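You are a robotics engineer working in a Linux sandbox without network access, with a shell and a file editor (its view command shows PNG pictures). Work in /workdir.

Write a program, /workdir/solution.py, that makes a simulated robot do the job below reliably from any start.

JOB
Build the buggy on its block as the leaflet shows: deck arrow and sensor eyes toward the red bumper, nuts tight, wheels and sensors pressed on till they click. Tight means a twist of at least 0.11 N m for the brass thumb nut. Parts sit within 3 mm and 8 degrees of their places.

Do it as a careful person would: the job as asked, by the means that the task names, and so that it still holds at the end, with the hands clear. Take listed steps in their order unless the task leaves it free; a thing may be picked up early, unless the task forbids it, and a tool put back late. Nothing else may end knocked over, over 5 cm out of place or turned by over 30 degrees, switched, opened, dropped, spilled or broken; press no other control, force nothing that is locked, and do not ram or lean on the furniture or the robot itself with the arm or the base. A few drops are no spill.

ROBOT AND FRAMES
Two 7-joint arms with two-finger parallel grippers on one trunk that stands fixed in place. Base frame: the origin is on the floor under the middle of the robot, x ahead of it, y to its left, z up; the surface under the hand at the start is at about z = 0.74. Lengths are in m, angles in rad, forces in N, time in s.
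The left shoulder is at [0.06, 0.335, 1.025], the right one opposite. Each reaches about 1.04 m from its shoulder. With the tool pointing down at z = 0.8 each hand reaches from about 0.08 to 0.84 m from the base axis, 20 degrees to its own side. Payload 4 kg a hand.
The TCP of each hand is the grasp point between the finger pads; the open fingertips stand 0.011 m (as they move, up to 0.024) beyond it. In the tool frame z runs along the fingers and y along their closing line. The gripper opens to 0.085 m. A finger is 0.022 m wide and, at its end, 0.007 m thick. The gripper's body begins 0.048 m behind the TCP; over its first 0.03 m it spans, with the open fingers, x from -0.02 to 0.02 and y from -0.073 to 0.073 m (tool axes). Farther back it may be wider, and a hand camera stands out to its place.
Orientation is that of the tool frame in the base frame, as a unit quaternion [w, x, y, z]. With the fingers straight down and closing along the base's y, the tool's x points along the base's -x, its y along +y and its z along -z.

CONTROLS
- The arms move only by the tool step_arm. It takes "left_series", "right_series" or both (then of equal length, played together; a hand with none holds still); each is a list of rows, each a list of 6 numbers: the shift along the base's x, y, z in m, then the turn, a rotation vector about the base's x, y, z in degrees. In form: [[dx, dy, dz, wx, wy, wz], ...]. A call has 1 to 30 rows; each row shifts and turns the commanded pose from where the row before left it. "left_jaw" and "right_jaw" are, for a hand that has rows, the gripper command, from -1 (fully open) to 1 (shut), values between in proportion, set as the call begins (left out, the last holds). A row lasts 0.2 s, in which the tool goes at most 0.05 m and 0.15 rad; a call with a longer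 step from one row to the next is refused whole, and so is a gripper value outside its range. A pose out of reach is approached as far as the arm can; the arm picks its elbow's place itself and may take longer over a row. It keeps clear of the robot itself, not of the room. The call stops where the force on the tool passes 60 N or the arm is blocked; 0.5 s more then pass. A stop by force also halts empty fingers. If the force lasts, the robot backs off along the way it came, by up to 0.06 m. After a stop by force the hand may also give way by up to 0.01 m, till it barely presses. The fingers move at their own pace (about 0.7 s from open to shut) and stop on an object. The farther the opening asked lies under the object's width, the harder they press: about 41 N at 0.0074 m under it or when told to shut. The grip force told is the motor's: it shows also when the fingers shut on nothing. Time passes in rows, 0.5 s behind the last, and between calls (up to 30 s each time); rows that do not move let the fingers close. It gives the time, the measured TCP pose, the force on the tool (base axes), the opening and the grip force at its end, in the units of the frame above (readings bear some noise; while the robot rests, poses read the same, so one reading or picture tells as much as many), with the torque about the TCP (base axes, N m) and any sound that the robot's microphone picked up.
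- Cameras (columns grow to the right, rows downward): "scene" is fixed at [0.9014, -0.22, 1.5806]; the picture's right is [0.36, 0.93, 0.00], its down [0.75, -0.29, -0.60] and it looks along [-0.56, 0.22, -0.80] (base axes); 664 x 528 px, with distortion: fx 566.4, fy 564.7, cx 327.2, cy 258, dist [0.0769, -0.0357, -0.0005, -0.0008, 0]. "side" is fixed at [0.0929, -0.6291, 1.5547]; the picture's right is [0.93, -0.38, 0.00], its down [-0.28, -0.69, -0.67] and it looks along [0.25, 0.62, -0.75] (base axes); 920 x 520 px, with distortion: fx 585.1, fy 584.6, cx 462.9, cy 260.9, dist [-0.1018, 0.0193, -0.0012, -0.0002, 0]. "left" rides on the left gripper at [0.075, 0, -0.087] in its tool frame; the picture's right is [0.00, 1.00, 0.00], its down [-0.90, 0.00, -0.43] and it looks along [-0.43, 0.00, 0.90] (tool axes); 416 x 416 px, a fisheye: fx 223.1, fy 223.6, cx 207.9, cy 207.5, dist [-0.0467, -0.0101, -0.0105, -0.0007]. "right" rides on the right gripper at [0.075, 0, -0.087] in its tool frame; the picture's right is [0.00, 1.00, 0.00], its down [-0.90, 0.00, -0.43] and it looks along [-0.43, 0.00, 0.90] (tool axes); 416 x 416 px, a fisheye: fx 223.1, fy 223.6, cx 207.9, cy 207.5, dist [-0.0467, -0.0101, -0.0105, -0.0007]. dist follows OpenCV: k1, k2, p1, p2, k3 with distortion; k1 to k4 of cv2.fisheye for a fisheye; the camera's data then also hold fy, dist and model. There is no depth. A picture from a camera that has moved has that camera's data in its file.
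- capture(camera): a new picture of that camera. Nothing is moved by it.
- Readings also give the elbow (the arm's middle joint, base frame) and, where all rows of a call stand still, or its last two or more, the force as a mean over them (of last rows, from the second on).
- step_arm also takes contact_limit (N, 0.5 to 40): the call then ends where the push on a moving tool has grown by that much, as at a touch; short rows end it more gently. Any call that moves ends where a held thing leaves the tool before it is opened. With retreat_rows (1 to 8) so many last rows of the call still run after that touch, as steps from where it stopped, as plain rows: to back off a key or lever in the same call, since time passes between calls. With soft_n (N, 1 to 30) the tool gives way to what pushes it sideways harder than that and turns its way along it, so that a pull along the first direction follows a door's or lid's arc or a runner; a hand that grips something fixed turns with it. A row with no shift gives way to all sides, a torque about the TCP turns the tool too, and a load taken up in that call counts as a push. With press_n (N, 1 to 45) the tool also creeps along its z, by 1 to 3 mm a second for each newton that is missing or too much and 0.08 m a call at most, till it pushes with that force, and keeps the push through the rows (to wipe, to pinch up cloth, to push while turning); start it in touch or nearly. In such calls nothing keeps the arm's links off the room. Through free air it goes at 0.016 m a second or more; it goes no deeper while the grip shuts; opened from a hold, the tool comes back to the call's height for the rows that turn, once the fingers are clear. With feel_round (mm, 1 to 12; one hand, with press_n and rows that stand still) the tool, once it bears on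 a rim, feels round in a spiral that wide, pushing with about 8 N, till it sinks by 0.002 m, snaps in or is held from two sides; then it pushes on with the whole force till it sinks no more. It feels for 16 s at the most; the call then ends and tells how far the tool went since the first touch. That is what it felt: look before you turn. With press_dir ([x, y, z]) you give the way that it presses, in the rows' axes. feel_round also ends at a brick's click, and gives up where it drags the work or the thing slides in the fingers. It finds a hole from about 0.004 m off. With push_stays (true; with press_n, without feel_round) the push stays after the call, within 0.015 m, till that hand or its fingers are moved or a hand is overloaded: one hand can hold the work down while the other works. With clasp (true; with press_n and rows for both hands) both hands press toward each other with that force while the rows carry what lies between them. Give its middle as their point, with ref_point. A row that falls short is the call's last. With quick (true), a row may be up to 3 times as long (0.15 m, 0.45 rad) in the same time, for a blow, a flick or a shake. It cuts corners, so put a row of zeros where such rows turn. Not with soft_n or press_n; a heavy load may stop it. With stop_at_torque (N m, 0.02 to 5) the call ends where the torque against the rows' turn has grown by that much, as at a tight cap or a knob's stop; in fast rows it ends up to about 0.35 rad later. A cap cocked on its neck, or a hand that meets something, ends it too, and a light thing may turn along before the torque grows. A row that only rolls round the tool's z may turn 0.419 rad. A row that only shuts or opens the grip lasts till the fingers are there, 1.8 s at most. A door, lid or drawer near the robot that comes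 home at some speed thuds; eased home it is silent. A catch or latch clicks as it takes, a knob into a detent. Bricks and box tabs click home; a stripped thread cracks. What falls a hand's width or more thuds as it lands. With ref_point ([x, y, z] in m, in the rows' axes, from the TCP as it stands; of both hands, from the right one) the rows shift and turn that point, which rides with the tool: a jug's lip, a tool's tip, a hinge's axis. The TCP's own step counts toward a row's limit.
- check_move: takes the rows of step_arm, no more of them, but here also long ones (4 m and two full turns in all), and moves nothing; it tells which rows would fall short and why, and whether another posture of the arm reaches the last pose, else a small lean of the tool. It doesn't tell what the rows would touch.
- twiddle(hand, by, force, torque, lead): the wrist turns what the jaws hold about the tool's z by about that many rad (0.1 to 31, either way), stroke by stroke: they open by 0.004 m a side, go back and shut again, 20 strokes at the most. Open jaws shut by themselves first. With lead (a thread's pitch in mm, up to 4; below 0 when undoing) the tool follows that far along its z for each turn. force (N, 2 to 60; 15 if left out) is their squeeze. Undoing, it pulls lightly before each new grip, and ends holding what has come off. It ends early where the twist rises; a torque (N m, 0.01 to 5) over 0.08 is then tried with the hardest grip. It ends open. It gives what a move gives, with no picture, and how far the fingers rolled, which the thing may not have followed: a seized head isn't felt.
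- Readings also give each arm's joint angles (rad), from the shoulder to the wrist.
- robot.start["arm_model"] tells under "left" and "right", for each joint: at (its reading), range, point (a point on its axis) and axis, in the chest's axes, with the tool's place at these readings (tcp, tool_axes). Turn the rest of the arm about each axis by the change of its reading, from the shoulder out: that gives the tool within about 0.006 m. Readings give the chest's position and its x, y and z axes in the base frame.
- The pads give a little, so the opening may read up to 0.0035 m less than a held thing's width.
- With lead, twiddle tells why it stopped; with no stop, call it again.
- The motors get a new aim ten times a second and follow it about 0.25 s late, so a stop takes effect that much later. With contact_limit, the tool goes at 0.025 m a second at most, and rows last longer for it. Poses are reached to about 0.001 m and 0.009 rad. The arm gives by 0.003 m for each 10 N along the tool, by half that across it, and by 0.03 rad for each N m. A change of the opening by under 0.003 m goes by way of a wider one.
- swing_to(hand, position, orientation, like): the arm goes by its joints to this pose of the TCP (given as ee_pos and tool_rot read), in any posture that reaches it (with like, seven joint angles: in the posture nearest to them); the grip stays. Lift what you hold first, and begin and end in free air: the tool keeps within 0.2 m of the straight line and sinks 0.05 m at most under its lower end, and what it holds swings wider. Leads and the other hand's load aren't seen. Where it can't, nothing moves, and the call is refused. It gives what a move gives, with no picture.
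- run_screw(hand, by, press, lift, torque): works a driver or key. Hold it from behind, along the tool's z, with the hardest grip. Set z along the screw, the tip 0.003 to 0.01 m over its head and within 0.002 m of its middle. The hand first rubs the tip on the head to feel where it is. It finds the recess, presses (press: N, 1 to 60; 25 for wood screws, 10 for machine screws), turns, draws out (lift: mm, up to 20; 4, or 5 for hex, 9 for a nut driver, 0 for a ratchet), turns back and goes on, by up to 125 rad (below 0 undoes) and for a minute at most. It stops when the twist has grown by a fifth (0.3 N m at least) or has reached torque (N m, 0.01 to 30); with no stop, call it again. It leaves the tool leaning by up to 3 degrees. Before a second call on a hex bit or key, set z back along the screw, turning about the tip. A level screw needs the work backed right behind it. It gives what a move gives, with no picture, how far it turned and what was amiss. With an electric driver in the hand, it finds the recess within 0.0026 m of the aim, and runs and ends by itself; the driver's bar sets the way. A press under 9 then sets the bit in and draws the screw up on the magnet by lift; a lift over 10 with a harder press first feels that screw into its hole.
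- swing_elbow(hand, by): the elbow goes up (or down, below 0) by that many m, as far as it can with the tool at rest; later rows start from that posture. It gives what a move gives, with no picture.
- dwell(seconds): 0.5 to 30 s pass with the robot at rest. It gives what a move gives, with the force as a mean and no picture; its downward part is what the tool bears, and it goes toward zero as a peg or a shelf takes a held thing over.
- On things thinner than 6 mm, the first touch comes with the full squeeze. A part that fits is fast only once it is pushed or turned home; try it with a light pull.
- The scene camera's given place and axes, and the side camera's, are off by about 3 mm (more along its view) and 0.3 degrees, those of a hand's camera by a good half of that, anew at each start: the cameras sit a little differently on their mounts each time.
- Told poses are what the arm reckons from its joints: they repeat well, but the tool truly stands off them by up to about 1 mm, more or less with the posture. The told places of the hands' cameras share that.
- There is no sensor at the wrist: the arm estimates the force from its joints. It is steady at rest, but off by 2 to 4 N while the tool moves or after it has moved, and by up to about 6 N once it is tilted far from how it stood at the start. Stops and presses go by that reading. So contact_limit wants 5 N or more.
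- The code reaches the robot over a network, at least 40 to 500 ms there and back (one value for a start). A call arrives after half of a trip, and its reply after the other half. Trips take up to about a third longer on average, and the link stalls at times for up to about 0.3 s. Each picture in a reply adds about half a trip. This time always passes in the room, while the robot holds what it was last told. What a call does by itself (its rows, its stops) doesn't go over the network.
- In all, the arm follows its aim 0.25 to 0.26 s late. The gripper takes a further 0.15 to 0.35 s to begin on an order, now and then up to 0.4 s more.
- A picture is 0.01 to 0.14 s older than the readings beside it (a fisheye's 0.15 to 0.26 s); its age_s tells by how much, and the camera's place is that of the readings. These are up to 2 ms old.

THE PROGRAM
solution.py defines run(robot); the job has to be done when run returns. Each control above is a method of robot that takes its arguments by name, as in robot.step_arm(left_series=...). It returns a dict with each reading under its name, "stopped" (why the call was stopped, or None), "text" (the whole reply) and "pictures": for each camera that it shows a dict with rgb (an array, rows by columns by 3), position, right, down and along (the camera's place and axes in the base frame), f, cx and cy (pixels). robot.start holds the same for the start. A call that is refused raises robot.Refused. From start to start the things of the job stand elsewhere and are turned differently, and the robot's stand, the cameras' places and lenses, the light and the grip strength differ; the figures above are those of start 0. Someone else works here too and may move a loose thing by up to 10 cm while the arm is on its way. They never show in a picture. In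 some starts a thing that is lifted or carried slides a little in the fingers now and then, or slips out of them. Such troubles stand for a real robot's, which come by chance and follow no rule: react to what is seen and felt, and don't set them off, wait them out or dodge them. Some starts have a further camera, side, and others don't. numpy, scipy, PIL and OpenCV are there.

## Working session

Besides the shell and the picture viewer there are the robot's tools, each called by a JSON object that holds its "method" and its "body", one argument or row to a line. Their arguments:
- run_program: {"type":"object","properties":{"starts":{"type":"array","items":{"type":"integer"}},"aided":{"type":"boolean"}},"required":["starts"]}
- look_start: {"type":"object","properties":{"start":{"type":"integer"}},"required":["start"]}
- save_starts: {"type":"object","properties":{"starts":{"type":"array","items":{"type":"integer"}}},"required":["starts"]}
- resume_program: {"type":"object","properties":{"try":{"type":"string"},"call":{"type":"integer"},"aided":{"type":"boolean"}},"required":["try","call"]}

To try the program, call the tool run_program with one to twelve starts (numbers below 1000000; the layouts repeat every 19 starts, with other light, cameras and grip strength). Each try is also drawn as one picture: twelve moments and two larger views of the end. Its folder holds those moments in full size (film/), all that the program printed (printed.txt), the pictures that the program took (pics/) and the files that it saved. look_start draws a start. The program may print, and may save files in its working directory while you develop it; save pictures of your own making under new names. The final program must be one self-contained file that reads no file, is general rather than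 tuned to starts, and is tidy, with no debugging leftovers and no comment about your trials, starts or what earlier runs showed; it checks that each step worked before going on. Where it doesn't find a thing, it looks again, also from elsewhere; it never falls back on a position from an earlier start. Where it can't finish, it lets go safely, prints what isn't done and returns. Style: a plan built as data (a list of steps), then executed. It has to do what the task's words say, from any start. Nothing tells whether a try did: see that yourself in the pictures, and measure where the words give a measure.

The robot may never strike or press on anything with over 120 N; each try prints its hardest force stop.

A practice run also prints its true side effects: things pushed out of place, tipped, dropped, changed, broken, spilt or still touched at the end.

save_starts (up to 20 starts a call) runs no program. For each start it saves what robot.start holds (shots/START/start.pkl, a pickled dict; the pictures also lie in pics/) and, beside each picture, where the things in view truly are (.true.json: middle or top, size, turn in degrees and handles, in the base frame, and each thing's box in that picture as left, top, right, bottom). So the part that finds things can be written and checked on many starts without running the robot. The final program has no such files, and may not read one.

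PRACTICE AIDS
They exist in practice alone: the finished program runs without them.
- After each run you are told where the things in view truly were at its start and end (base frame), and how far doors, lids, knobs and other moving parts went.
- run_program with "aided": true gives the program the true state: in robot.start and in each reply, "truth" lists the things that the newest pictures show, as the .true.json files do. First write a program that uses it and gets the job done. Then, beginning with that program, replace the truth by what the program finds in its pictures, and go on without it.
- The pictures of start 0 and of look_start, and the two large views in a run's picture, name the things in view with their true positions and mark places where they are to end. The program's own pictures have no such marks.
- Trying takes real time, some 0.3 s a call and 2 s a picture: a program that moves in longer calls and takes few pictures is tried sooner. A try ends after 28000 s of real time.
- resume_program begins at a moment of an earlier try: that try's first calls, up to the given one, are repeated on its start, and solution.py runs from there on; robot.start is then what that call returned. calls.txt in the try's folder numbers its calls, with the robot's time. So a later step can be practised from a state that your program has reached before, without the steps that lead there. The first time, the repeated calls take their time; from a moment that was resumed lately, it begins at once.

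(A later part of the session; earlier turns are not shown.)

```bash
cd /workdir && cat src/40_bench.py src/50_planning.py
```

```text
# ---------------------------------------------------------------- what lies where

TABLE_HEIGHT = 0.74
# How far a fit may move a part from its guess: in mm along x, y and z, and in degrees about them.
LYING, LEANING = (3, 3, 0.05, 0.05, 0.05, 8), (3, 3, 0.5, 2, 2, 8)
ALIKE = [NEUTRAL, ("blue", "navy"), ("yellow", "brass", "wood"), ("red", "pink")]


@dataclass(eq=False)
class Part:
    kind: Kind
    frame: np.ndarray

    @property
    def solids(self):
        return placed(self.kind.solids, self.frame)

    @property
    def middle(self):
        return carry(self.frame, self.kind.middle)


def nearest_views(views, point, count):
    """The views that show a point best: from near, and not at the rim of the picture."""
    def poorness(view):
        return np.linalg.norm(point - view.eye) * (1 + ramp(angle_between(point - view.eye, view.frame[:3, 2]), 38, 52))

    return sorted((view for view in views if view.shows(point[None])[0]), key=poorness)[:count]


def level_grid(low, high, step, height):
    xs, ys = np.meshgrid(np.arange(low[0], high[0], step), np.arange(low[1], high[1], step), indexing="ij")
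    return np.stack([xs, ys, np.full(xs.shape, height)], -1)


def evidence(views, colours, points, known=()):
    """How much each point of a grid has these colours, over the views in which nothing known accounts for that."""
    flat = points.reshape(-1, 3)
    alike = set(colours).union(*(group for group in ALIKE if set(group) & set(colours)))
    misleading = [solid.grown(3 * MM) for solid in known if solid.colour in alike]
    total, weights = np.zeros(len(flat)), np.full(len(flat), 1 / 0.45 ** 3)
    for view in views:
        ranges = np.linalg.norm(flat - view.eye, axis=1)
        seen = np.flatnonzero(ranges < 2 * (view.eye[2] - flat[:, 2]))
        seen = seen[view.behind(known).shows(flat[seen])]
        seen = seen[first_hit(misleading, view.eye, unit(flat[seen] - view.eye))[1] < 0]
        total[seen] += sample(view.likeness(colours), view.project(points)).ravel()[seen] / ranges[seen] ** 3
        weights[seen] += 1 / ranges[seen] ** 3
    return (total / weights).reshape(points.shape[:2]).astype(np.float32)


def find_chassis(views):
    """The frame of the chassis, with x toward its red bumper; None if the views don't show it."""
    points = level_grid((0.15, -0.6), (0.85, 0.6), 5 * MM, TABLE_HEIGHT + 36 * MM)
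    blue = cv2.GaussianBlur(evidence(views, ("blue",), points), (0, 0), 7)
    point = points[np.unravel_index(blue.argmax(), blue.shape)]
    views = nearest_views(views, point, 2)
    rough, _ = max((slide(views, CHASSIS, "blue", pose(point, turn(Z, yaw)), 40, 3) for yaw in range(0, 180, 5)),
                   key=lambda pair: pair[1])
    ends = [fit(views, CHASSIS, "blue", rough @ pose(rotation=turn(Z, yaw)), (5, 5, 0.05, 0.05, 0.05, 3), 4) for yaw in (0, 180)]
    best = max(ends, key=lambda end: cover(views, CHASSIS[1:2], ("red",), end.frame))
    return best.frame if best.support > 0.3 else None


class Bench:
    """The mat, the leaflet, the buggy so far and the loose parts."""

    def __init__(self, chassis):
        self.chassis = chassis
        self.mat = chassis @ inverse(BLOCK)
        self.leaflet = []
        self.mounted = []       # parts with their frames in that of the chassis
        self.loose = []

    @property
    def table_height(self):
        return self.mat[2, 3] - 8 * MM

    def floors(self):
        return placed(MAT, self.mat) + [Solid(pose((0.5, 0, self.table_height - 0.05)), np.array([1, 1, 0.05]), False)]

    def mat_rim(self):
        points = carry(self.mat, MAT[0].edges(Z, 3 * MM)[0])
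        return points[points[:, 2] > self.mat[2, 3] - 0.1 * MM] - MM * Z

    def buggy(self):
        """Its solids in the frame of the chassis."""
        return CHASSIS + [solid for part in self.mounted for solid in part.solids]

    def solids(self, without=None):
        loose = [solid for part in self.loose if part is not without for solid in part.solids]
        return placed(HOLDERS, self.mat) + self.leaflet + placed(self.buggy(), self.chassis) + loose

    def ground(self, points):
        """The height of the mat, the table, the deck's stand or the buggy's top plate under each point."""
        plates = [CHASSIS[0]] + [part.solids[0] for part in self.mounted if part.kind.name == "deck"]
        eye, flat = np.array([0.5, 0, 100.0]), points.reshape(-1, 3)
        rays = unit(flat - eye)
        depth = first_hit(placed(plates, self.chassis) + placed(HOLDERS[1:2], self.mat) + self.floors(), eye, rays)[0]
        return (eye[2] + depth * rays[:, 2]).reshape(points.shape[:-1])

    def lying(self, kind, point, rotation):
        """The frame of a part that lies flat, turned like this, on what is under the point."""
        frame = pose(point - rotation @ kind.middle, rotation)
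        return shifted(frame, Z * (self.ground(point) - carry(frame, kind.skin)[:, 2].min()))

    def bridging(self, kind, point, rotation):
        """Its frames, one for each near edge of the mat, if it has tipped over that edge onto the table."""
        frames, local = [], carry(inverse(self.mat), point)
        for axis in (0, 1):
            if -0.3 * kind.size < abs(local[axis]) - MAT[0].half[axis] < kind.size:
                edge, options = np.cross(Z, self.mat[:3, axis] * np.sign(local[axis])), []
                for tilt in range(6, 37, 3):
                    frame = pose(point - turn(edge, tilt) @ rotation @ kind.middle, turn(edge, tilt) @ rotation)
                    skin = carry(frame, kind.skin)
                    options.append(shifted(frame, Z * (self.ground(skin) - skin[:, 2]).max()))
                frames.append(min(options, key=lambda frame: carry(frame, kind.middle)[2]))
        return frames

    def sightings(self, kind, views, known):
        """Spots with the colour of a kind and about its size, the likeliest first."""
        step = max(2 * MM, kind.size / 12)
        eyes = np.array([view.eye for view in views])
        points = level_grid(eyes.min(0) - 0.25, eyes.max(0) + 0.25, step, self.table_height)
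        points[..., 2] = self.ground(points) + min(0.4 * kind.size, 25 * MM) + 18 * MM * (kind.name == "scanner")
        found = evidence(views, kind.colours[:1], points, known)
        inner, outer = (cv2.GaussianBlur(found, (0, 0), share * kind.size / step) for share in (0.4, 1.0))
        table = evidence(views, ("wood", "green", "blue", "orange"), points)
        merit = (inner - outer) * ramp(cv2.GaussianBlur(table, (0, 0), 1.5 * kind.size / step), 0.15, 0.3)
        peaks = np.argwhere((merit == cv2.dilate(merit, np.ones((7, 7)))) & (merit > 0.08))
        return [points[i, j] for i, j in sorted(peaks, key=lambda peak: -merit[tuple(peak)])]

    def refit(self, kind, frame, views, spread, reach, axes=np.eye(3)):
        """Fits a part near a frame, and rates the fit by its edges and its colours from 0 to about 1."""
        result = fit(views, kind.solids, kind.colours, frame, spread, reach, axes)
        suits = cover(views, kind.solids, kind.colours, result.frame) if result.support else 0
        return result.frame, np.sqrt(max(suits, 0) * result.support / 0.7)

    def identify(self, kind, point, views):
        """The frame in which a part best explains what the views show near a point, and its rating."""
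        best, step = (None, 0.0), max(1.5, kind.size / MM / 10)
        for rank, rest in enumerate(kind.rests):
            on_end = kind.is_round and abs(rest[2, 2]) > 0.999
            yaws = [0] if on_end else range(0, 360 if len(kind.turns) in (1, len(ROUND)) else 180, 15)
            guesses = [self.lying(kind, point, self.mat[:3, :3] @ turn(Z, yaw) @ rest) for yaw in yaws]
            slid = [slide(views, kind.solids, kind.colours, guess, 6 * step, step) for guess in guesses]
            for guess, _ in sorted(slid, key=lambda pair: -pair[1])[:2]:
                middle, rotation = carry(guess, kind.middle), guess[:3, :3]
                poses = [(self.lying(kind, middle, rotation), LYING, 0)]
                poses += [(frame, LEANING, 0.04) for frame in self.bridging(kind, middle, rotation)]
                for frame, spread, doubt in poses:
                    frame = slide(views, kind.solids, kind.colours, frame, 3 * step, step)[0]
                    frame, rating = self.refit(kind, frame, views, spread, 4)
                    best = max(best, (frame, rating - doubt - 0.08 * (rank >= kind.usual)), key=lambda pair: pair[1])
            if best[1] > 0.7 and rank + 1 >= kind.usual:
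                break
        return best

    def tidy(self, kind, frame):
        """The frame with a round part spun so that its y lies level."""
        if not kind.is_round:
            return frame
        axis = frame[:3, 2] * (-1 if len(kind.turns) > len(ROUND) and frame[2, 2] < 0 else 1)
        level = unit(np.cross(Z, axis) if abs(axis[2]) < 0.99 else np.cross(axis, self.mat[:3, 0]))
        return pose(frame[:3, 3], np.stack([np.cross(level, axis), level, axis], 1))

    def search(self, kind, views, count):
        """Adds up to so many parts of a kind that the views show and that aren't known yet."""
        known, found = self.solids(), []
        hidden = [view.behind(known) for view in views]
        for point in self.sightings(kind, views, known)[:count + 8]:
            close = nearest_views(hidden, point + 3 * MM * Z, 3)
            if close and all(np.linalg.norm(point - part.middle) > kind.size for _, part in found):
                frame, rating = self.identify(kind, point, close)
                DEBUG(kind.name, point, frame, rating)
                if rating > 0.45:
                    found.append((rating, Part(kind, self.tidy(kind, frame))))
            if sum(rating > 0.6 for rating, _ in found) >= count:
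                break
        parts = [part for _, part in sorted(found, key=lambda pair: -pair[0])[:count]]
        self.loose += parts
        return parts

    def find_leaflet(self, views):
        """Looks for the leaflet beyond the mat; its pictures of parts would mislead, and the hands must miss it."""
        start = self.mat[:3, 3] + [0.26, 0, -8 * MM]
        rough, _ = max((slide(views, LEAFLET, "white", pose(start, turn(Z, yaw)), 300, 20) for yaw in range(-24, 25, 8)),
                       key=lambda pair: pair[1])
        close, merit = max((slide(views, LEAFLET, "white", rough @ pose(rotation=turn(Z, yaw)), 30, 6) for yaw in (-3, 0, 3)),
                           key=lambda pair: pair[1])
        if merit > 0.4:
            frame = fit(views, LEAFLET, "white", close, (10, 10, 0.5, 0.1, 0.1, 3), 8).frame
            self.leaflet = placed(LEAFLET + LEAFLET_STAND, frame)
        return merit


def DEBUG(*a):
    pass


# ---------------------------------------------------------------- choosing grips and ways

HOVER = 45 * MM
RELEASE = 2.5 * MM      # how far each finger draws back from a part that it lets go


class Room:
    """What a hand must keep clear of, between some places."""

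    def __init__(self, bench, solids, *places):
        places = np.array([place[:3, 3] for place in places])
        points = np.vstack([solid.skin(3 * MM) for solid in solids if solid not in bench.leaflet] + [bench.mat_rim()])
        self.points = points[((points > places.min(0) - 0.3) & (points < places.max(0) + 0.3)).all(1)]
        self.slabs = [floor.grown(-MM) for floor in bench.floors()] + [sheet.grown(12 * MM) for sheet in bench.leaflet]

    def gap(self, solids, frames):
        """How near a body comes to anything in any of its frames; all beyond 2 cm counts as that much."""
        points, gap = corners(solids), 0.02
        low, high = points.min(0) - gap, points.max(0) + gap
        for frame in frames:
            near = carry(inverse(frame), self.points)
            near = near[((near > low) & (near < high)).all(1)]
            gap = min(gap, *(slab.gap(carry(frame, points)).min() for slab in self.slabs),
                      *(solid.gap(near).min() for solid in solids if len(near)))
            if gap < 0:
                break
        return gap

    def crowding(self, solids, frames):
        gap = self.gap(solids, frames)
        return 10 * ramp(gap, 3 * MM, 0) ** 2 + 50 * (gap < 0)


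def cheapest(options, costs, extra, bound):
    """The option with the least cost under a bound; the extra cost is only worked out where it could matter."""
    best = None
    for i in np.argsort(costs):
        if costs[i] >= bound:
            break
        cost = costs[i] + extra(options[i])
        if cost < bound:
            best, bound = options[i], cost
    return best, bound


@dataclass
class Transfer:
    hand: Hand
    part: Part
    grip: Grip
    margin: float       # between each open finger and the part
    pick: np.ndarray    # poses of the tool
    place: np.ndarray
    cost: float


def plan_transfer(bench, hands, part, goals, entry, accept=lambda grip: True, bound=25.0):
    """The easiest hand, grip and poses that take a part to one of the goals, along an entry; None if there is none."""
    kind, others = part.kind, bench.solids(without=part)
    around, beside = (Room(bench, solids, part.frame) for solids in (others + part.solids, others))
    there = Room(bench, others, *goals)
    spins = np.array([pose(rotation=spin) for spin in kind.turns])
    starts, ends = part.frame @ spins, np.concatenate([goal @ spins for goal in goals])
    options = []
    for hand in hands:
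        for grip in filter(accept, kind.grips):
            picks, places = starts @ grip.tool, ends @ grip.tool
            pick_costs, place_costs = hand.strain(picks), hand.strain(places)
            own = grip.cost + 0.5 * hand.parked
            options.append((own + pick_costs.min() + place_costs.min(), own, hand, grip, picks, pick_costs, places, place_costs))

    best = None
    for least, own, hand, grip, picks, pick_costs, places, place_costs in sorted(options, key=lambda option: option[0])[:150]:
        if least >= bound - 0.3:
            break
        shut, loose = gripper(grip.width), gripper(grip.width + 2 * RELEASE)

        def at_place(tool):
            cost = there.crowding(loose, [tool, backed(tool, 15 * MM), backed(tool, HOVER)])
            return cost if cost > 50 else max(cost, there.crowding(shut, [tool, shifted(tool, -entry / 2), shifted(tool, -entry)]))

        place, place_cost = cheapest(places, place_costs, at_place, bound - own - pick_costs.min())
        for margin, haste in ((5 * MM, 0), (3 * MM, 1.5)) if place is not None else ():
            wide = gripper(grip.width + 2 * margin)

            def at_pick(tool):
                cost = beside.crowding(shut, [tool])
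                return cost if cost > 50 else max(cost, around.crowding(wide, [tool, backed(tool, 15 * MM), backed(tool, HOVER)]))

            pick, pick_cost = cheapest(picks, pick_costs, at_pick, bound - own - place_cost - haste)
            if pick is not None:
                bound = own + place_cost + haste + pick_cost
                best = Transfer(hand, part, grip, margin, pick, place, bound)
    return best


def plan_close_looks(bench, hands, point, count):
    """A hand, and its poses for so many close and slanted views of a point from different sides."""
    room, body, best = Room(bench, bench.solids(), pose(point)), gripper(FULL_OPENING), None
    for hand in hands:
        tools = []
        for yaw in range(0, 360, 20):
            leans = [backed(pose(point, tool_rotation(yaw) @ turn(Y, lean)), back) for lean in (-20, 0, 20) for back in (0.05, 0.08)]
            tools += [tool for tool in leans if hand.strain(tool) < 5 and room.gap(body, [tool]) > 10 * MM][:1]
        merit = len(tools) - 3 * hand.parked - sum(hand.strain(tool) for tool in tools) / 5
        if tools and (best is None or merit > best[0]):
            best = merit, hand, sorted(tools, key=lambda tool: hand.posture(tool)[2])
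    if best is None:
        raise Trouble("no hand gets a close look")
    _, hand, tools = best
    return hand, [tools[round(k)] for k in np.linspace(0.1, 0.9, count) * (len(tools) - 1)]


def clear_way(bench, hand, goal, extra=()):
    """Waypoints up, across and down to a goal, no higher than the hand and its load need to pass over everything."""
    room, body = Room(bench, bench.solids() + list(extra), hand.aim, goal), hand.solids()
    for level in np.arange(max(hand.aim[2, 3], goal[2, 3]), 1.1, 15 * MM).tolist() + [1.1]:
        up, over = (shifted(end, (level - end[2, 3]) * Z) for end in (hand.aim, goal))
        across = hand.route([(up, 1), (over, 25 * MM)])[1:]
        if room.gap(body, across) > 12 * MM:
            break
    return [up, over, goal]
```

```bash
cd /workdir && cat src/60_builder.py t_dev.py t_main.py resume.py; head -c 600 t_state.py
```

```text
# ---------------------------------------------------------------- doing it

PARKING = {"left": pose((0.42, 0.42, 1.06), tool_rotation(180)), "right": pose((0.42, -0.54, 1.06), tool_rotation(180))}


class Builder:
    def __init__(self, robot):
        self.hands = [Hand(robot, name) for name in ("right", "left")]
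        self.bench = None
        self.to_do = list(PLAN)

    def other(self, hand):
        return self.hands[hand is self.hands[0]]

    # getting about

    def travel(self, hand, goal, opening=None, rest=0):
        goals = clear_way(self.bench, hand, goal) if self.bench else [goal]
        if not hand.move(*[(goal, FAST) for goal in goals], opening=opening, rest=rest):
            raise Trouble(f"the {hand.name} hand didn't get through: {hand.reading['stopped'] or 'out of reach'}")

    def park(self, hand):
        if not hand.parked:
            goal = PARKING[hand.name]
            arrived = hand.move((shifted(hand.aim, Z * max(0, 0.96 - hand.aim[2, 3])), FAST), (goal, FAST))
            if not arrived or np.abs(hand.joints - ELBOW_UP).max() > 0.8:
                hand.unfold(goal)
            hand.parked = True

    def look_from(self, hand, goal):
        self.park(self.other(hand))
        self.travel(hand, goal, FULL_OPENING, rest=2)
        return hand.look()

    def look_closely(self, point, count=2):
        hand, tools = plan_close_looks(self.bench, self.hands, point, count)
        return [self.look_from(hand, tool) for tool in tools]

    # finding things

    def prepare(self):
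        """Finds the chassis, learns how the cameras sit, and finds the parts."""
        for hand in self.hands:
            self.park(hand)
        views, chassis = [], None
        for hand, y in zip(self.hands * 2, (-0.07, 0.1, -0.3, 0.3)):
            views.append(self.look_from(hand, pose((0.48, y, 1.06), tool_rotation(180))))
            chassis = find_chassis(views)
            if chassis is not None:
                break
        else:
            raise Trouble("the chassis is nowhere to be seen")
        self.bench, views, found = Bench(chassis), [], [chassis]
        for hand in self.hands:
            found.append(self.calibrate(hand))
            views += self.survey(hand)
        self.bench = Bench(nudged(chassis, np.mean([difference(frame, chassis) for frame in found[1:]], 0) * [1, 1, 0.5, 0, 0, 1]))
        self.bench.find_leaflet(views)
        for name in SEARCH_ORDER:
            self.bench.search(KINDS[name], views, self.missing(name))

    def missing(self, name):
        return sum(step.kind == name for step in self.to_do) - sum(part.kind.name == name for part in self.bench.loose)

    def calibrate(self, hand):
        """Looks at the chassis from all round; sets the camera's mount and colour balance, and gives the chassis."""
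        chassis, views, frames = self.bench.chassis, [], []
        for yaw, lean in ((80, 0), (130, 25), (180, 0), (230, -25), (280, 0)):
            rotation = tool_rotation(yaw - 30 * hand.side, (lean, 0, 0))
            goal = pose(chassis[:3, 3] - rotation @ [0.055, 0, 0.085], rotation)
            self.park(self.other(hand))
            if hand.can_follow(goal):
                views.append(self.look_from(hand, goal))
        balances = [balance for balance in (view.mat_balance() for view in views) if balance is not None]
        if balances:
            hand.balance = np.median(balances, 0)
        for view in views:
            view.balance = hand.balance
            start = slide([view], CHASSIS, "blue", chassis, 8, 2)[0]
            frames.append(fit([view], CHASSIS, "blue", start, (4, 4, 4, 0.5, 0.5, 2), 6).frame)
        chassis, hand.mount = fit_mount(views, frames)
        return chassis

    def survey(self, hand):
        middle = self.bench.mat[:3, 3]
        spots = [(-0.09, 0.06), (0.12, 0.06), (0.12, 0.25), (-0.09, 0.25), (-0.09, 0.42), (0.12, 0.42)]
        return [self.look_from(hand, pose((max(middle[0] + dx, 0.35), middle[1] + hand.side * dy, 0.93),
                                          tool_rotation(180 - 90 * hand.side))) for dx, dy in spots]

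    def locate(self, part, view):
        """Updates where a part lies from a close view, and tells whether it is still there."""
        kind, views = part.kind, [view.behind(self.bench.solids(without=part))]
        start = slide(views, kind.solids, kind.colours, part.frame, 6, 1)[0]
        frame, rating = self.bench.refit(kind, start, views, LYING, 4)
        if rating > 0.45:
            part.frame = kind.alike(frame, part.frame)
        return rating > 0.45

    def track_buggy(self, hand, view):
        bench = self.bench
        views = [view.behind([solid for part in bench.loose for solid in part.solids]
                             + (placed(hand.load.solids, hand.tool) if hand.load else []))]
        result = fit(views, bench.buggy(), ("blue", "orange"), bench.chassis, (2, 2, 0.05, 0.05, 0.05, 1.5), 4)
        bench.chassis = result.frame
        return result

    def track_load(self, hand, view):
        kind = hand.load.kind
        frame, rating = self.bench.refit(kind, hand.tool @ hand.load.frame, [view], (1, 0.3, 0.5, 0.4, 3, 0.4), 3, hand.tool[:3, :3])
        hand.load.frame = inverse(hand.tool) @ frame
        return rating

    # handling

    def choose(self, step):
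        seat, way = self.seat(step)
        best = None
        parts = [part for part in self.bench.loose if part.kind.name == step.kind]

        def effort(part):
            off = difference(part.kind.alike(seat, part.frame), part.frame)
            return np.linalg.norm(off[:3]) + np.linalg.norm(off[3:]) / 5

        for part in sorted(parts, key=effort):
            accept = (lambda grip: np.allclose(np.abs(grip.tool[:3, 2]), Z) and abs(grip.tool[0, 3]) < MM) if step.finish == "screw" else (lambda grip: True)
            best = plan_transfer(self.bench, self.hands, part, [seat], way * (step.depth + 10) * MM, accept, best.cost if best else 25) or best
            if best and best.cost < 5:
                break
        return best

    def seat(self, step):
        return self.bench.chassis @ step.seat, self.bench.chassis[:3, :3] @ step.way

    def pick(self, transfer):
        hand, part, grip = transfer.hand, transfer.part, transfer.grip
        self.park(self.other(hand))
        tool_on_part = inverse(part.frame) @ transfer.pick
        self.travel(hand, backed(transfer.pick, HOVER), grip.width + 2 * transfer.margin, rest=2)
        if not self.locate(part, hand.look()):
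            raise Trouble(f"the {part.kind.name} isn't where it was")
        tool = part.frame @ tool_on_part
        hand.move((backed(tool, 30 * MM), SLOW))
        if not hand.move((tool, 4 * MM), contact_limit=8):
            raise Trouble(f"the fingers met something on the way to the {part.kind.name}")
        hand.set_opening(0)
        if not -5 * MM < hand.opening - grip.width < 2 * MM:
            raise Trouble(f"the fingers didn't shut on the {part.kind.name} as they should")
        meant = inverse(grip.tool)
        off = difference(part.kind.alike(inverse(hand.tool) @ part.frame, meant), meant)
        hand.load = Part(part.kind, nudged(meant, off * [1, 0, 1, 0, 1, 0]))
        self.bench.loose.remove(part)
        hand.shift(20 * MM * Z, SLOW)

    def home(self, hand, step):
        """The pose of the tool that has its load in its seat."""
        return hand.load.kind.alike(self.seat(step)[0], hand.tool @ hand.load.frame) @ inverse(hand.load.frame)

    def bring(self, transfer, step):
        hand, way = transfer.hand, self.seat(step)[1]
        self.travel(hand, shifted(transfer.place, -way * (step.depth + 14) * MM), rest=2)
        view = hand.look()
        self.track_buggy(hand, view)
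        self.track_load(hand, view)

    def insert(self, hand, step):
        home, way = self.home(hand, step), self.seat(step)[1]

        def short():
            return (home[:3, 3] - hand.tool[:3, 3]) @ way

        hand.move((shifted(home, -way * (step.depth + 4) * MM), 5 * MM))
        hand.settle(home, way)
        hand.shift(way * (short() + 1.5 * MM), CREEP, contact_limit=6)
        if short() > 2 * MM:
            hand.press(way, 10, 1, feel_round=3)
        if short() > 2 * MM:
            hand.shift(way * (short() + 1.5 * MM), CREEP, contact_limit=10)
        return short()

    def let_go(self, hand):
        part = Part(hand.load.kind, hand.tool @ hand.load.frame)
        hand.set_opening(hand.opening + 2 * MM + 2 * RELEASE)
        hand.load = None
        hand.move((backed(hand.aim, HOVER), SLOW), rest=2)
        return part

    def do(self, step):
        transfer = self.choose(step)
        hand = transfer.hand
        self.pick(transfer)
        self.bring(transfer, step)
        self.insert(hand, step)
        part = self.let_go(hand)
        view = hand.look()
        self.track_buggy(hand, view)
        frame, rating = self.bench.refit(part.kind, self.seat(step)[0], [view.behind(self.bench.solids())], (1, 1, 0.3, 0.5, 0.5, 1), 3)
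        self.bench.mounted.append(Part(part.kind, inverse(self.bench.chassis) @ frame))
        self.to_do.remove(step)


# ======== development wrapper
import pickle, time, re, traceback, base64, zlib
np.set_printoptions(precision=2, suppress=True, linewidth=200)
STATE = None
VIEWS = []
def mm(v): return np.round(np.asarray(v) * 1000, 1)
def dsc(T): return '(%.1f %.1f %.1f) yaw %.1f tilt %.1f' % (*(T[:3, 3] * 1000), np.degrees(np.arctan2(T[1, 0], T[0, 0])), angle_between(T[:3, 2], Z))
def dtool(T):
    y, l = yaw_and_lean(T[:3, :3]); return '%s y%.0f l%s' % (mm(T[:3, 3]), y, l[:2].round(0))
def doff(a, b, axes=np.eye(3)):
    d = difference(a, b); return '%s mm %s deg' % (mm(d[:3] @ axes), np.degrees(d[3:] @ axes).round(2))
class Logged:
    def __init__(self, robot, n=0):
        self.robot, self.start, self.Refused, self.n, self.t = robot, robot.start, robot.Refused, n, robot.start.get('time', 0)
    def __getattr__(self, name):
        def f(**k):
            self.n += 1
            try: r = getattr(self.robot, name)(**k)
            except self.Refused as e:
                print('  #%d %s REFUSED %s' % (self.n, name, str(e)[:300])); raise
            self.t = r.get('time', self.t)
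            if name == 'check_move':
                if 'fall short' in r['text']: print('  #%d check: %s' % (self.n, r['text'][:250].replace('\n', ' ')))
            elif name != 'capture':
                h = k.get('hand') or ('left' if 'left_series' in k else 'right')
                o = {a: (np.round(b, 2).tolist() if not isinstance(b, str) else b) for a, b in k.items() if 'series' not in a and a not in ('hand', 'like', 'orientation')}
                rest = [l for l in r['text'].split('\n') if l.strip() and not re.match(r'(left_|right_|time|chest|stopped|left joints|right joints)', l)]
                print('  #%d t%.0f %s %s n%d %s -> %s w%.1f F%s %s %s' % (self.n, self.t, name[:5], h[0], len(k.get(h + '_series', [])), o or '', mm(r[h + '_ee_pos']), r[h + '_grip_width'] * 1000,
                      np.round(r[h + '_ft_force'], 1), 'STOP ' + r['stopped'][11:75] if r['stopped'] else '', ' | '.join(rest)[:420]))
                self.last = r
            return r
        return f
def wrap(owner, name, after=None, before=None):
    old = getattr(owner, name) if not isinstance(owner, dict) else owner[name]
    def new(*a, **k):
        b = before(*a, **k) if before else None
        t = time.process_time(); r = old(*a, **k)
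        if after: after(r, b, time.process_time() - t, *a, **k)
        return r
    if isinstance(owner, dict): owner[name] = new
    else: setattr(owner, name, new)
def freeze(B):
    b = B.bench; P = lambda ps: [(p.kind.name, p.frame) for p in ps]
    return dict(n=B.hands[0].robot.n, t=B.hands[0].robot.t, to_do=[PLAN.index(s) for s in B.to_do],
                bench=b and dict(chassis=b.chassis, mat=b.mat, leaflet=b.leaflet[0].frame @ inverse(LEAFLET[0].frame) if b.leaflet else None, mounted=P(b.mounted), loose=P(b.loose)),
                hands=[dict(aim=h.aim, mount=h.mount, balance=h.balance, parked=h.parked, refused=h.refused, load=h.load and P([h.load])[0]) for h in B.hands])
def thaw(B, s):
    P = lambda ps: [Part(KINDS[k], f) for k, f in ps]
    d = s['bench']; b = B.bench = Bench(d['chassis']); b.mat = d['mat']; b.mounted, b.loose = P(d['mounted']), P(d['loose'])
    b.leaflet = [] if d['leaflet'] is None else placed(LEAFLET + LEAFLET_STAND, d['leaflet'])
    B.to_do = [PLAN[i] for i in s['to_do']]
    for h, d in zip(B.hands, s['hands']):
        h.__dict__.update(d); h.load = d['load'] and P([d['load']])[0]
STATES = {}
def keep(B, tag):
    STATES[tag] = freeze(B); print('STATE', tag, 'call', STATES[tag]['n'], 't %.1f' % STATES[tag]['t'])
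def instrument(B):
    def looked(v, b, t, h):
        import inspect
        tag = [f.function for f in inspect.stack()[2:6]]
        VIEWS.append(dict(n=h.robot.n, hand=h.name, tag=tag, rgb=v.rgb.astype(np.uint8), told=v.told, frame=v.frame, focal=v.focal, centre=v.centre, lens=v.lens, balance=v.balance, tool=h.tool, opening=h.opening, state=freeze(B)))
        print('  #%d look %d %s %s' % (h.robot.n, len(VIEWS) - 1, tag[0], dtool(h.tool)), 'off aim', doff(h.tool, h.aim), np.degrees(h.reading[h.name + '_joint angles']).round())
    wrap(Hand, 'look', looked)
    wrap(globals(), 'plan_transfer', lambda r, b, t, bench, hands, part, *a, **k: print(' plan %s %s %.1fs' % (part.kind.name, dsc(part.frame), t), r and '%s cost %.1f grip %.1f m%.0f pick %s place %s' % (r.hand.name, r.cost, r.grip.cost, r.margin * 1000, dtool(r.pick), dtool(r.place))))
    wrap(Builder, 'locate', lambda r, b, t, s, p, *a: print(' locate', r, doff(p.frame, b), dsc(p.frame)), lambda s, p, *a: p.frame.copy())
    wrap(Builder, 'track_buggy', lambda r, b, t, s, *a: print(' buggy', doff(s.bench.chassis, b), dsc(s.bench.chassis), getattr(r, 'support', r), getattr(r, 'count', '')), lambda s, *a: s.bench.chassis.copy())
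    wrap(Builder, 'track_load', lambda r, b, t, s, h, *a: print(' load', h.load and doff(h.load.frame, b), r), lambda s, h, *a: h.load.frame.copy())
    wrap(Builder, 'calibrate', lambda r, b, t, s, h: print(' calibrated', dsc(r), doff(h.mount, np.eye(4)), h.balance))
    wrap(Builder, 'insert', lambda r, b, t, s, h, st, *a: print(' inserted short', r and mm(r), h.load and doff(h.tool, s.home(h, st))), lambda s, h, st, *a: keep(s, 'i%d' % PLAN.index(st)))
    wrap(Bench, 'search', lambda r, b, t, s, k, v, n, *a: print(' search', k.name, n, '%.1fs' % t, [dsc(p.frame) for p in r]))
    wrap(Bench, 'find_leaflet', lambda r, b, t, s, v: print(' leaflet', r, s.leaflet and dsc(s.leaflet[0].frame)))
    def done(r, b, t, s, st):
        p = s.bench.mounted[-1]; print('DONE', st.title, doff(p.frame, p.kind.alike(st.seat, p.frame)))
    wrap(Builder, 'do', done, lambda s, st: (keep(s, 's%d' % PLAN.index(st)), print('STEP', PLAN.index(st), st.title)))
    globals()['DEBUG'] = lambda n, p, f, r: print('    cand', n, mm(p), None if f is None else dsc(f), round(r, 2))
def run(robot):
    state = pickle.loads(zlib.decompress(base64.b64decode(STATE))) if STATE else None
    B = Builder(Logged(robot, state['n'] if state else 0))
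    if state: thaw(B, state)
    instrument(B)
    try: main(B)
    except Exception: print(traceback.format_exc()[-1500:])
    finally:
        keep(B, 'end')
        pickle.dump(dict(views=VIEWS, states=STATES), open('log.pkl', 'wb'))
def main(B):
    b=B.bench
    b.loose+=[Part(KINDS['scanner'],pose((.2214,-.0445,.7489))),Part(KINDS['sonar'],pose((.59,-.285,.755),turn(Z,170)@turn(Y,90)))]
    h=B.hands[1]
    B.travel(h,pose((0.45,0.0,0.9),tool_rotation(100)))
    for d in [(0,0,-3)]*6+[(0.5,0,-3),(0,0,-3),(0,0.5,-3),(0,0,-3),(0,0,-1),(0,0,-1),(0,0,-1),(0,0,0),(0.3,0,0),(0.3,0,0),(0.3,0,0),(0,0,-3),(0,0,-3)]:
        h.play([[*(np.array(d)*MM),0,0,0]]); print('STICT',d,doff(h.tool,h.aim))
    for p in ((.585,-.285,.75),(.2214,-.0445,.765),(.512,.216,.778),(.597,-.124,.745),(0.39,-0.28,0.77)):
        B.look_closely(np.array(p),5)
    for step in list(B.to_do):
        if PLAN.index(step) >= 10: break
        B.do(step)
import sys,pickle,glob,base64,zlib
d=glob.glob('runs/%03d_*'%int(sys.argv[1]))[0]; s=pickle.load(open(d+'/log.pkl','rb'))['states'][sys.argv[2]]
open('t_state.py','w').write('STATE = %r\n'%base64.b64encode(zlib.compress(pickle.dumps(s))).decode())
print(d,'call',s['n'],'t',s['t']); print([l for l in open(d+'/calls.txt') if l.split()[0]==str(s['n'])])
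STATE = 'eJytl3s8lGkbx8lhss7LosNGlMJKORQ5XISUidaxXh3sDGMHY4YxNKRSa1GGtXkIWWKRjg6bQnIrW63aCB3Ii1FKiZBDwvI+z/TZ9913P73zzh/df8znM/f85nd97+u6n/u5r1jJ9FvKYoJxAFvNE2di5BKeOAdzst0XIBg8KQ7L15+F7cFWk6XJJPJCsgz5M7IsWY4sT1YgK5KVyMrkz8kqNJ4Ulcb0o2OEC8mPTgkPDwzHeGrMiJDQqDW+fiw2bU1IBIMTSGGzKVEYT86XTfNjMcM57Ag/DpaG8aQESoxHYvp/kKRhZLHvMXtxKpaAuePBxcmSZMl4jC7Lk/LnRIXSiD8tCDDHjiZ++F2CJ26Fubq6Os/jQ/BBFuNg1KP2sQ3RTcYuG8tQYEWvRvzwMPQ6esk2H7dBKq/Pw+z9TljUtzIlbngYnWOZzNjhOumshkbF371gffOrtJ/aT0K/fo5Jk4MXHLyqy3onuQn6nkYO/DE/DFYT+fyvWl+CmNAxAhiOwZMIoXAw+md0eWJVdMX/XpM6TpkXHdK8v245PM4ym5zH3fmZTrILS5bDscYMaptjB4yHwTQ+j4Z
```

```bash
cd /workdir && cat dev.py; nproc; free -g; ls runs runs/008* | head -40
```

```text
from lib0 import loadpic,save,grid,lab,glob,json,pickle,os
import lib0
from sol import *
np.set_printoptions(precision=4,suppress=True,linewidth=170)
CAM=pose((0.075,0,-0.087),Rotation.from_matrix(np.array([[0,1,0],[-0.9026,0,-0.4305],[-0.4305,0,0.9026]]).T).as_matrix())
def pic(run,n): return loadpic(glob.glob('runs/%03d_*/pics/%03d_*.png'%(run,n))[0])
def V(run,n,w=0.085,mount=np.eye(4)):
    v=View(pic(run,n),mount); v.hiders=placed(gripper(w),v.told@inverse(CAM))[:-2]; return v
def overlay(v,solids,frame,colour,size=500,margin=10,text='',gamma=0.75):
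    e=visible_edges(v,solids,frame,colour)
    allp=v.project(np.vstack([s.corners() for s in placed(solids,frame)]))
    lo=np.clip(allp.min(0)-margin,0,415); hi=np.clip(allp.max(0)+margin,0,415); c=(lo+hi)/2; k=size/max((hi-lo).max(),20)
    M=np.array([[k,0,size/2-k*c[0]],[0,k,size/2-k*c[1]]])
    im=cv2.warpAffine((255*(v.rgb/255)**gamma).astype(np.uint8),M,(size,size),flags=cv2.INTER_CUBIC)
    if len(e[0]):
        px,n,miss,w=find_edges(v,frame,e,colour,2)
        for a,b,ww in zip(px,px+n*miss[:,None],w):
            a=tuple(np.round((a@M[:,:2].T+M[:,2])*16).astype(int)); b=tuple(np.round((b@M[:,:2].T+M[:,2])*16).astype(int))
            if ww>0.1: cv2.line(im,a,b,(255,0,255),1,cv2.LINE_AA,4)
            cv2.circle(im,a,16,(0,255,0) if ww>0.1 else (255,0,0),-1,cv2.LINE_AA,4)
    return lab(im,text)
def desc(T):
    return '(%.1f %.1f %.1f) yaw %.2f tilt %.2f'%(*(T[:3,3]*1000),np.degrees(np.arctan2(T[1,0],T[0,0])),angle_between(T[:3,2],Z))
def loadlog(d):
    out=[]
    for h,tag,o,w in pickle.load(open('runs/%s/log.pkl'%d,'rb')):
        if isinstance(o,dict):
            v=View.__new__(View); v.__dict__.update(o); v.rgb=v.rgb.astype(np.float32); v.maps={}
            v.hiders=placed(gripper(w)[:-2],v.tool); v.hand=h; v.tag=tag; v.opening=w; o=v
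        out.append((h,tag,o,w))
    return out
def truth(s):
    out={}
    for f in glob.glob('shots/%d/pics/*.true.json'%(s%19)):
        j=json.load(open(f))
        for t in (j['things'] if 'things' in j else next(v for v in j.values() if isinstance(v,list))):
            out[(t['name'],tuple(np.round(t['centre'],3)))]=t
    return list(out.values())
def calviews(s,tags=('cal','survey','over')):
    C=pickle.load(open('cal.pkl','rb')); out=[]
    for h,t,v,w in loadlog('006_start%d'%s):
        if t in tags: v.frame=v.told@C[s,h][1]; v.balance=C[s,h][2]; out.append(v)
    return out
def aspic(v,gamma=0.75):
    return dict(position=v.eye,right=v.frame[:3,0],down=v.frame[:3,1],along=v.frame[:3,2],f=v.focal[0],fy=v.focal[1],cx=v.centre[0],cy=v.centre[1],dist=v.lens,model='fisheye',rgb=(255*np.clip(v.rgb*v.balance/255,0,1)**gamma).astype(np.uint8))
def wire(v,solids,size=400,margin=8,text='',gamma=0.75,col=(255,0,255)):
    allp=v.project(np.vstack([s.corners() for s in solids]))
    lo=np.clip(allp.min(0)-margin,0,415); hi=np.clip(allp.max(0)+margin,0,415); c=(lo+hi)/2; k=size/max((hi-lo).max(),20)
    M=np.array([[k,0,size/2-k*c[0]],[0,k,size/2-k*c[1]]])
    im=cv2.warpAffine(aspic(v,gamma)['rgb'],M,(size,size),flags=cv2.INTER_CUBIC)
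    for s in solids:
        p=s.edges(v.eye,7*np.linalg.norm(s.frame[:3,3]-v.eye)/v.focal[0]/k)[0]
        p=p[first_hit(solids,v.eye,unit(p-v.eye))[0]>np.linalg.norm(p-v.eye,axis=1)-3e-4]
        for a in v.project(p): cv2.circle(im,tuple(np.round((a@M[:,:2].T+M[:,2])*16).astype(int)),13,col,-1,cv2.LINE_AA,4)
    return lab(im,text)
def nearest(vs,p,n):
    return sorted([v for v in vs if v.shows(np.array([p]))[0]],key=lambda v:np.linalg.norm(v.eye-p))[:n]
def runlog(n):
    L=pickle.load(open(glob.glob('runs/%03d_*'%n)[0]+'/log.pkl','rb')); out=[]
    for d in L['views']:
        v=View.__new__(View); v.__dict__.update(d); v.rgb=v.rgb.astype(np.float32); v.maps={}
        v.hiders=placed(gripper(v.opening)[:-2],v.tool); out.append(v)
    return out,L['states']
def bench_of(s):
    P=lambda ps:[Part(KINDS[k],f) for k,f in ps]
    d=s['bench']; b=Bench(d['chassis']); b.mat=d['mat']; b.mounted,b.loose=P(d['mounted']),P(d['loose'])
    b.leaflet=[] if d['leaflet'] is None else placed(LEAFLET+LEAFLET_STAND,d['leaflet']); return b
class FakeRobot:
    def __init__(s,n=0): s.start=pickle.load(open('shots/%d/start.pkl'%n,'rb'))
def dtool(T):
    y,l=yaw_and_lean(T[:3,:3]); return '%s y%.0f l%s'%((T[:3,3]*1000).round(),y,l[:2].round(0))
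def fixviews(vs,S):
    "older logs: take out the told offset"
    for hand in('right','left'):
        W=[v for v in vs if v.hand==hand]
        if W:
            o=np.mean([v.told[:3,3]-carry(v.tool,[.075,0,-.0875]) for v in W],0); d=S['hands'][hand=='left']
            for v in W: v.told=shifted(v.told,-o); v.frame=v.told@d['mount']; v.balance=d['balance']
    return {h:S['hands'][i]['mount'] for i,h in enumerate(('right','left'))}
2
               total        used        free      shared  buff/cache   available
Mem:               3           0           3           0           0           3
Swap:              0           0           0
runs:
002_start0
003_start0
004_start0
005_start0
006_start2
006_start4
006_start5
007_start0
008_start0

runs/008_start0:
calls.txt
film
film.png
log.pkl
pics
printed.txt
solution.py
```

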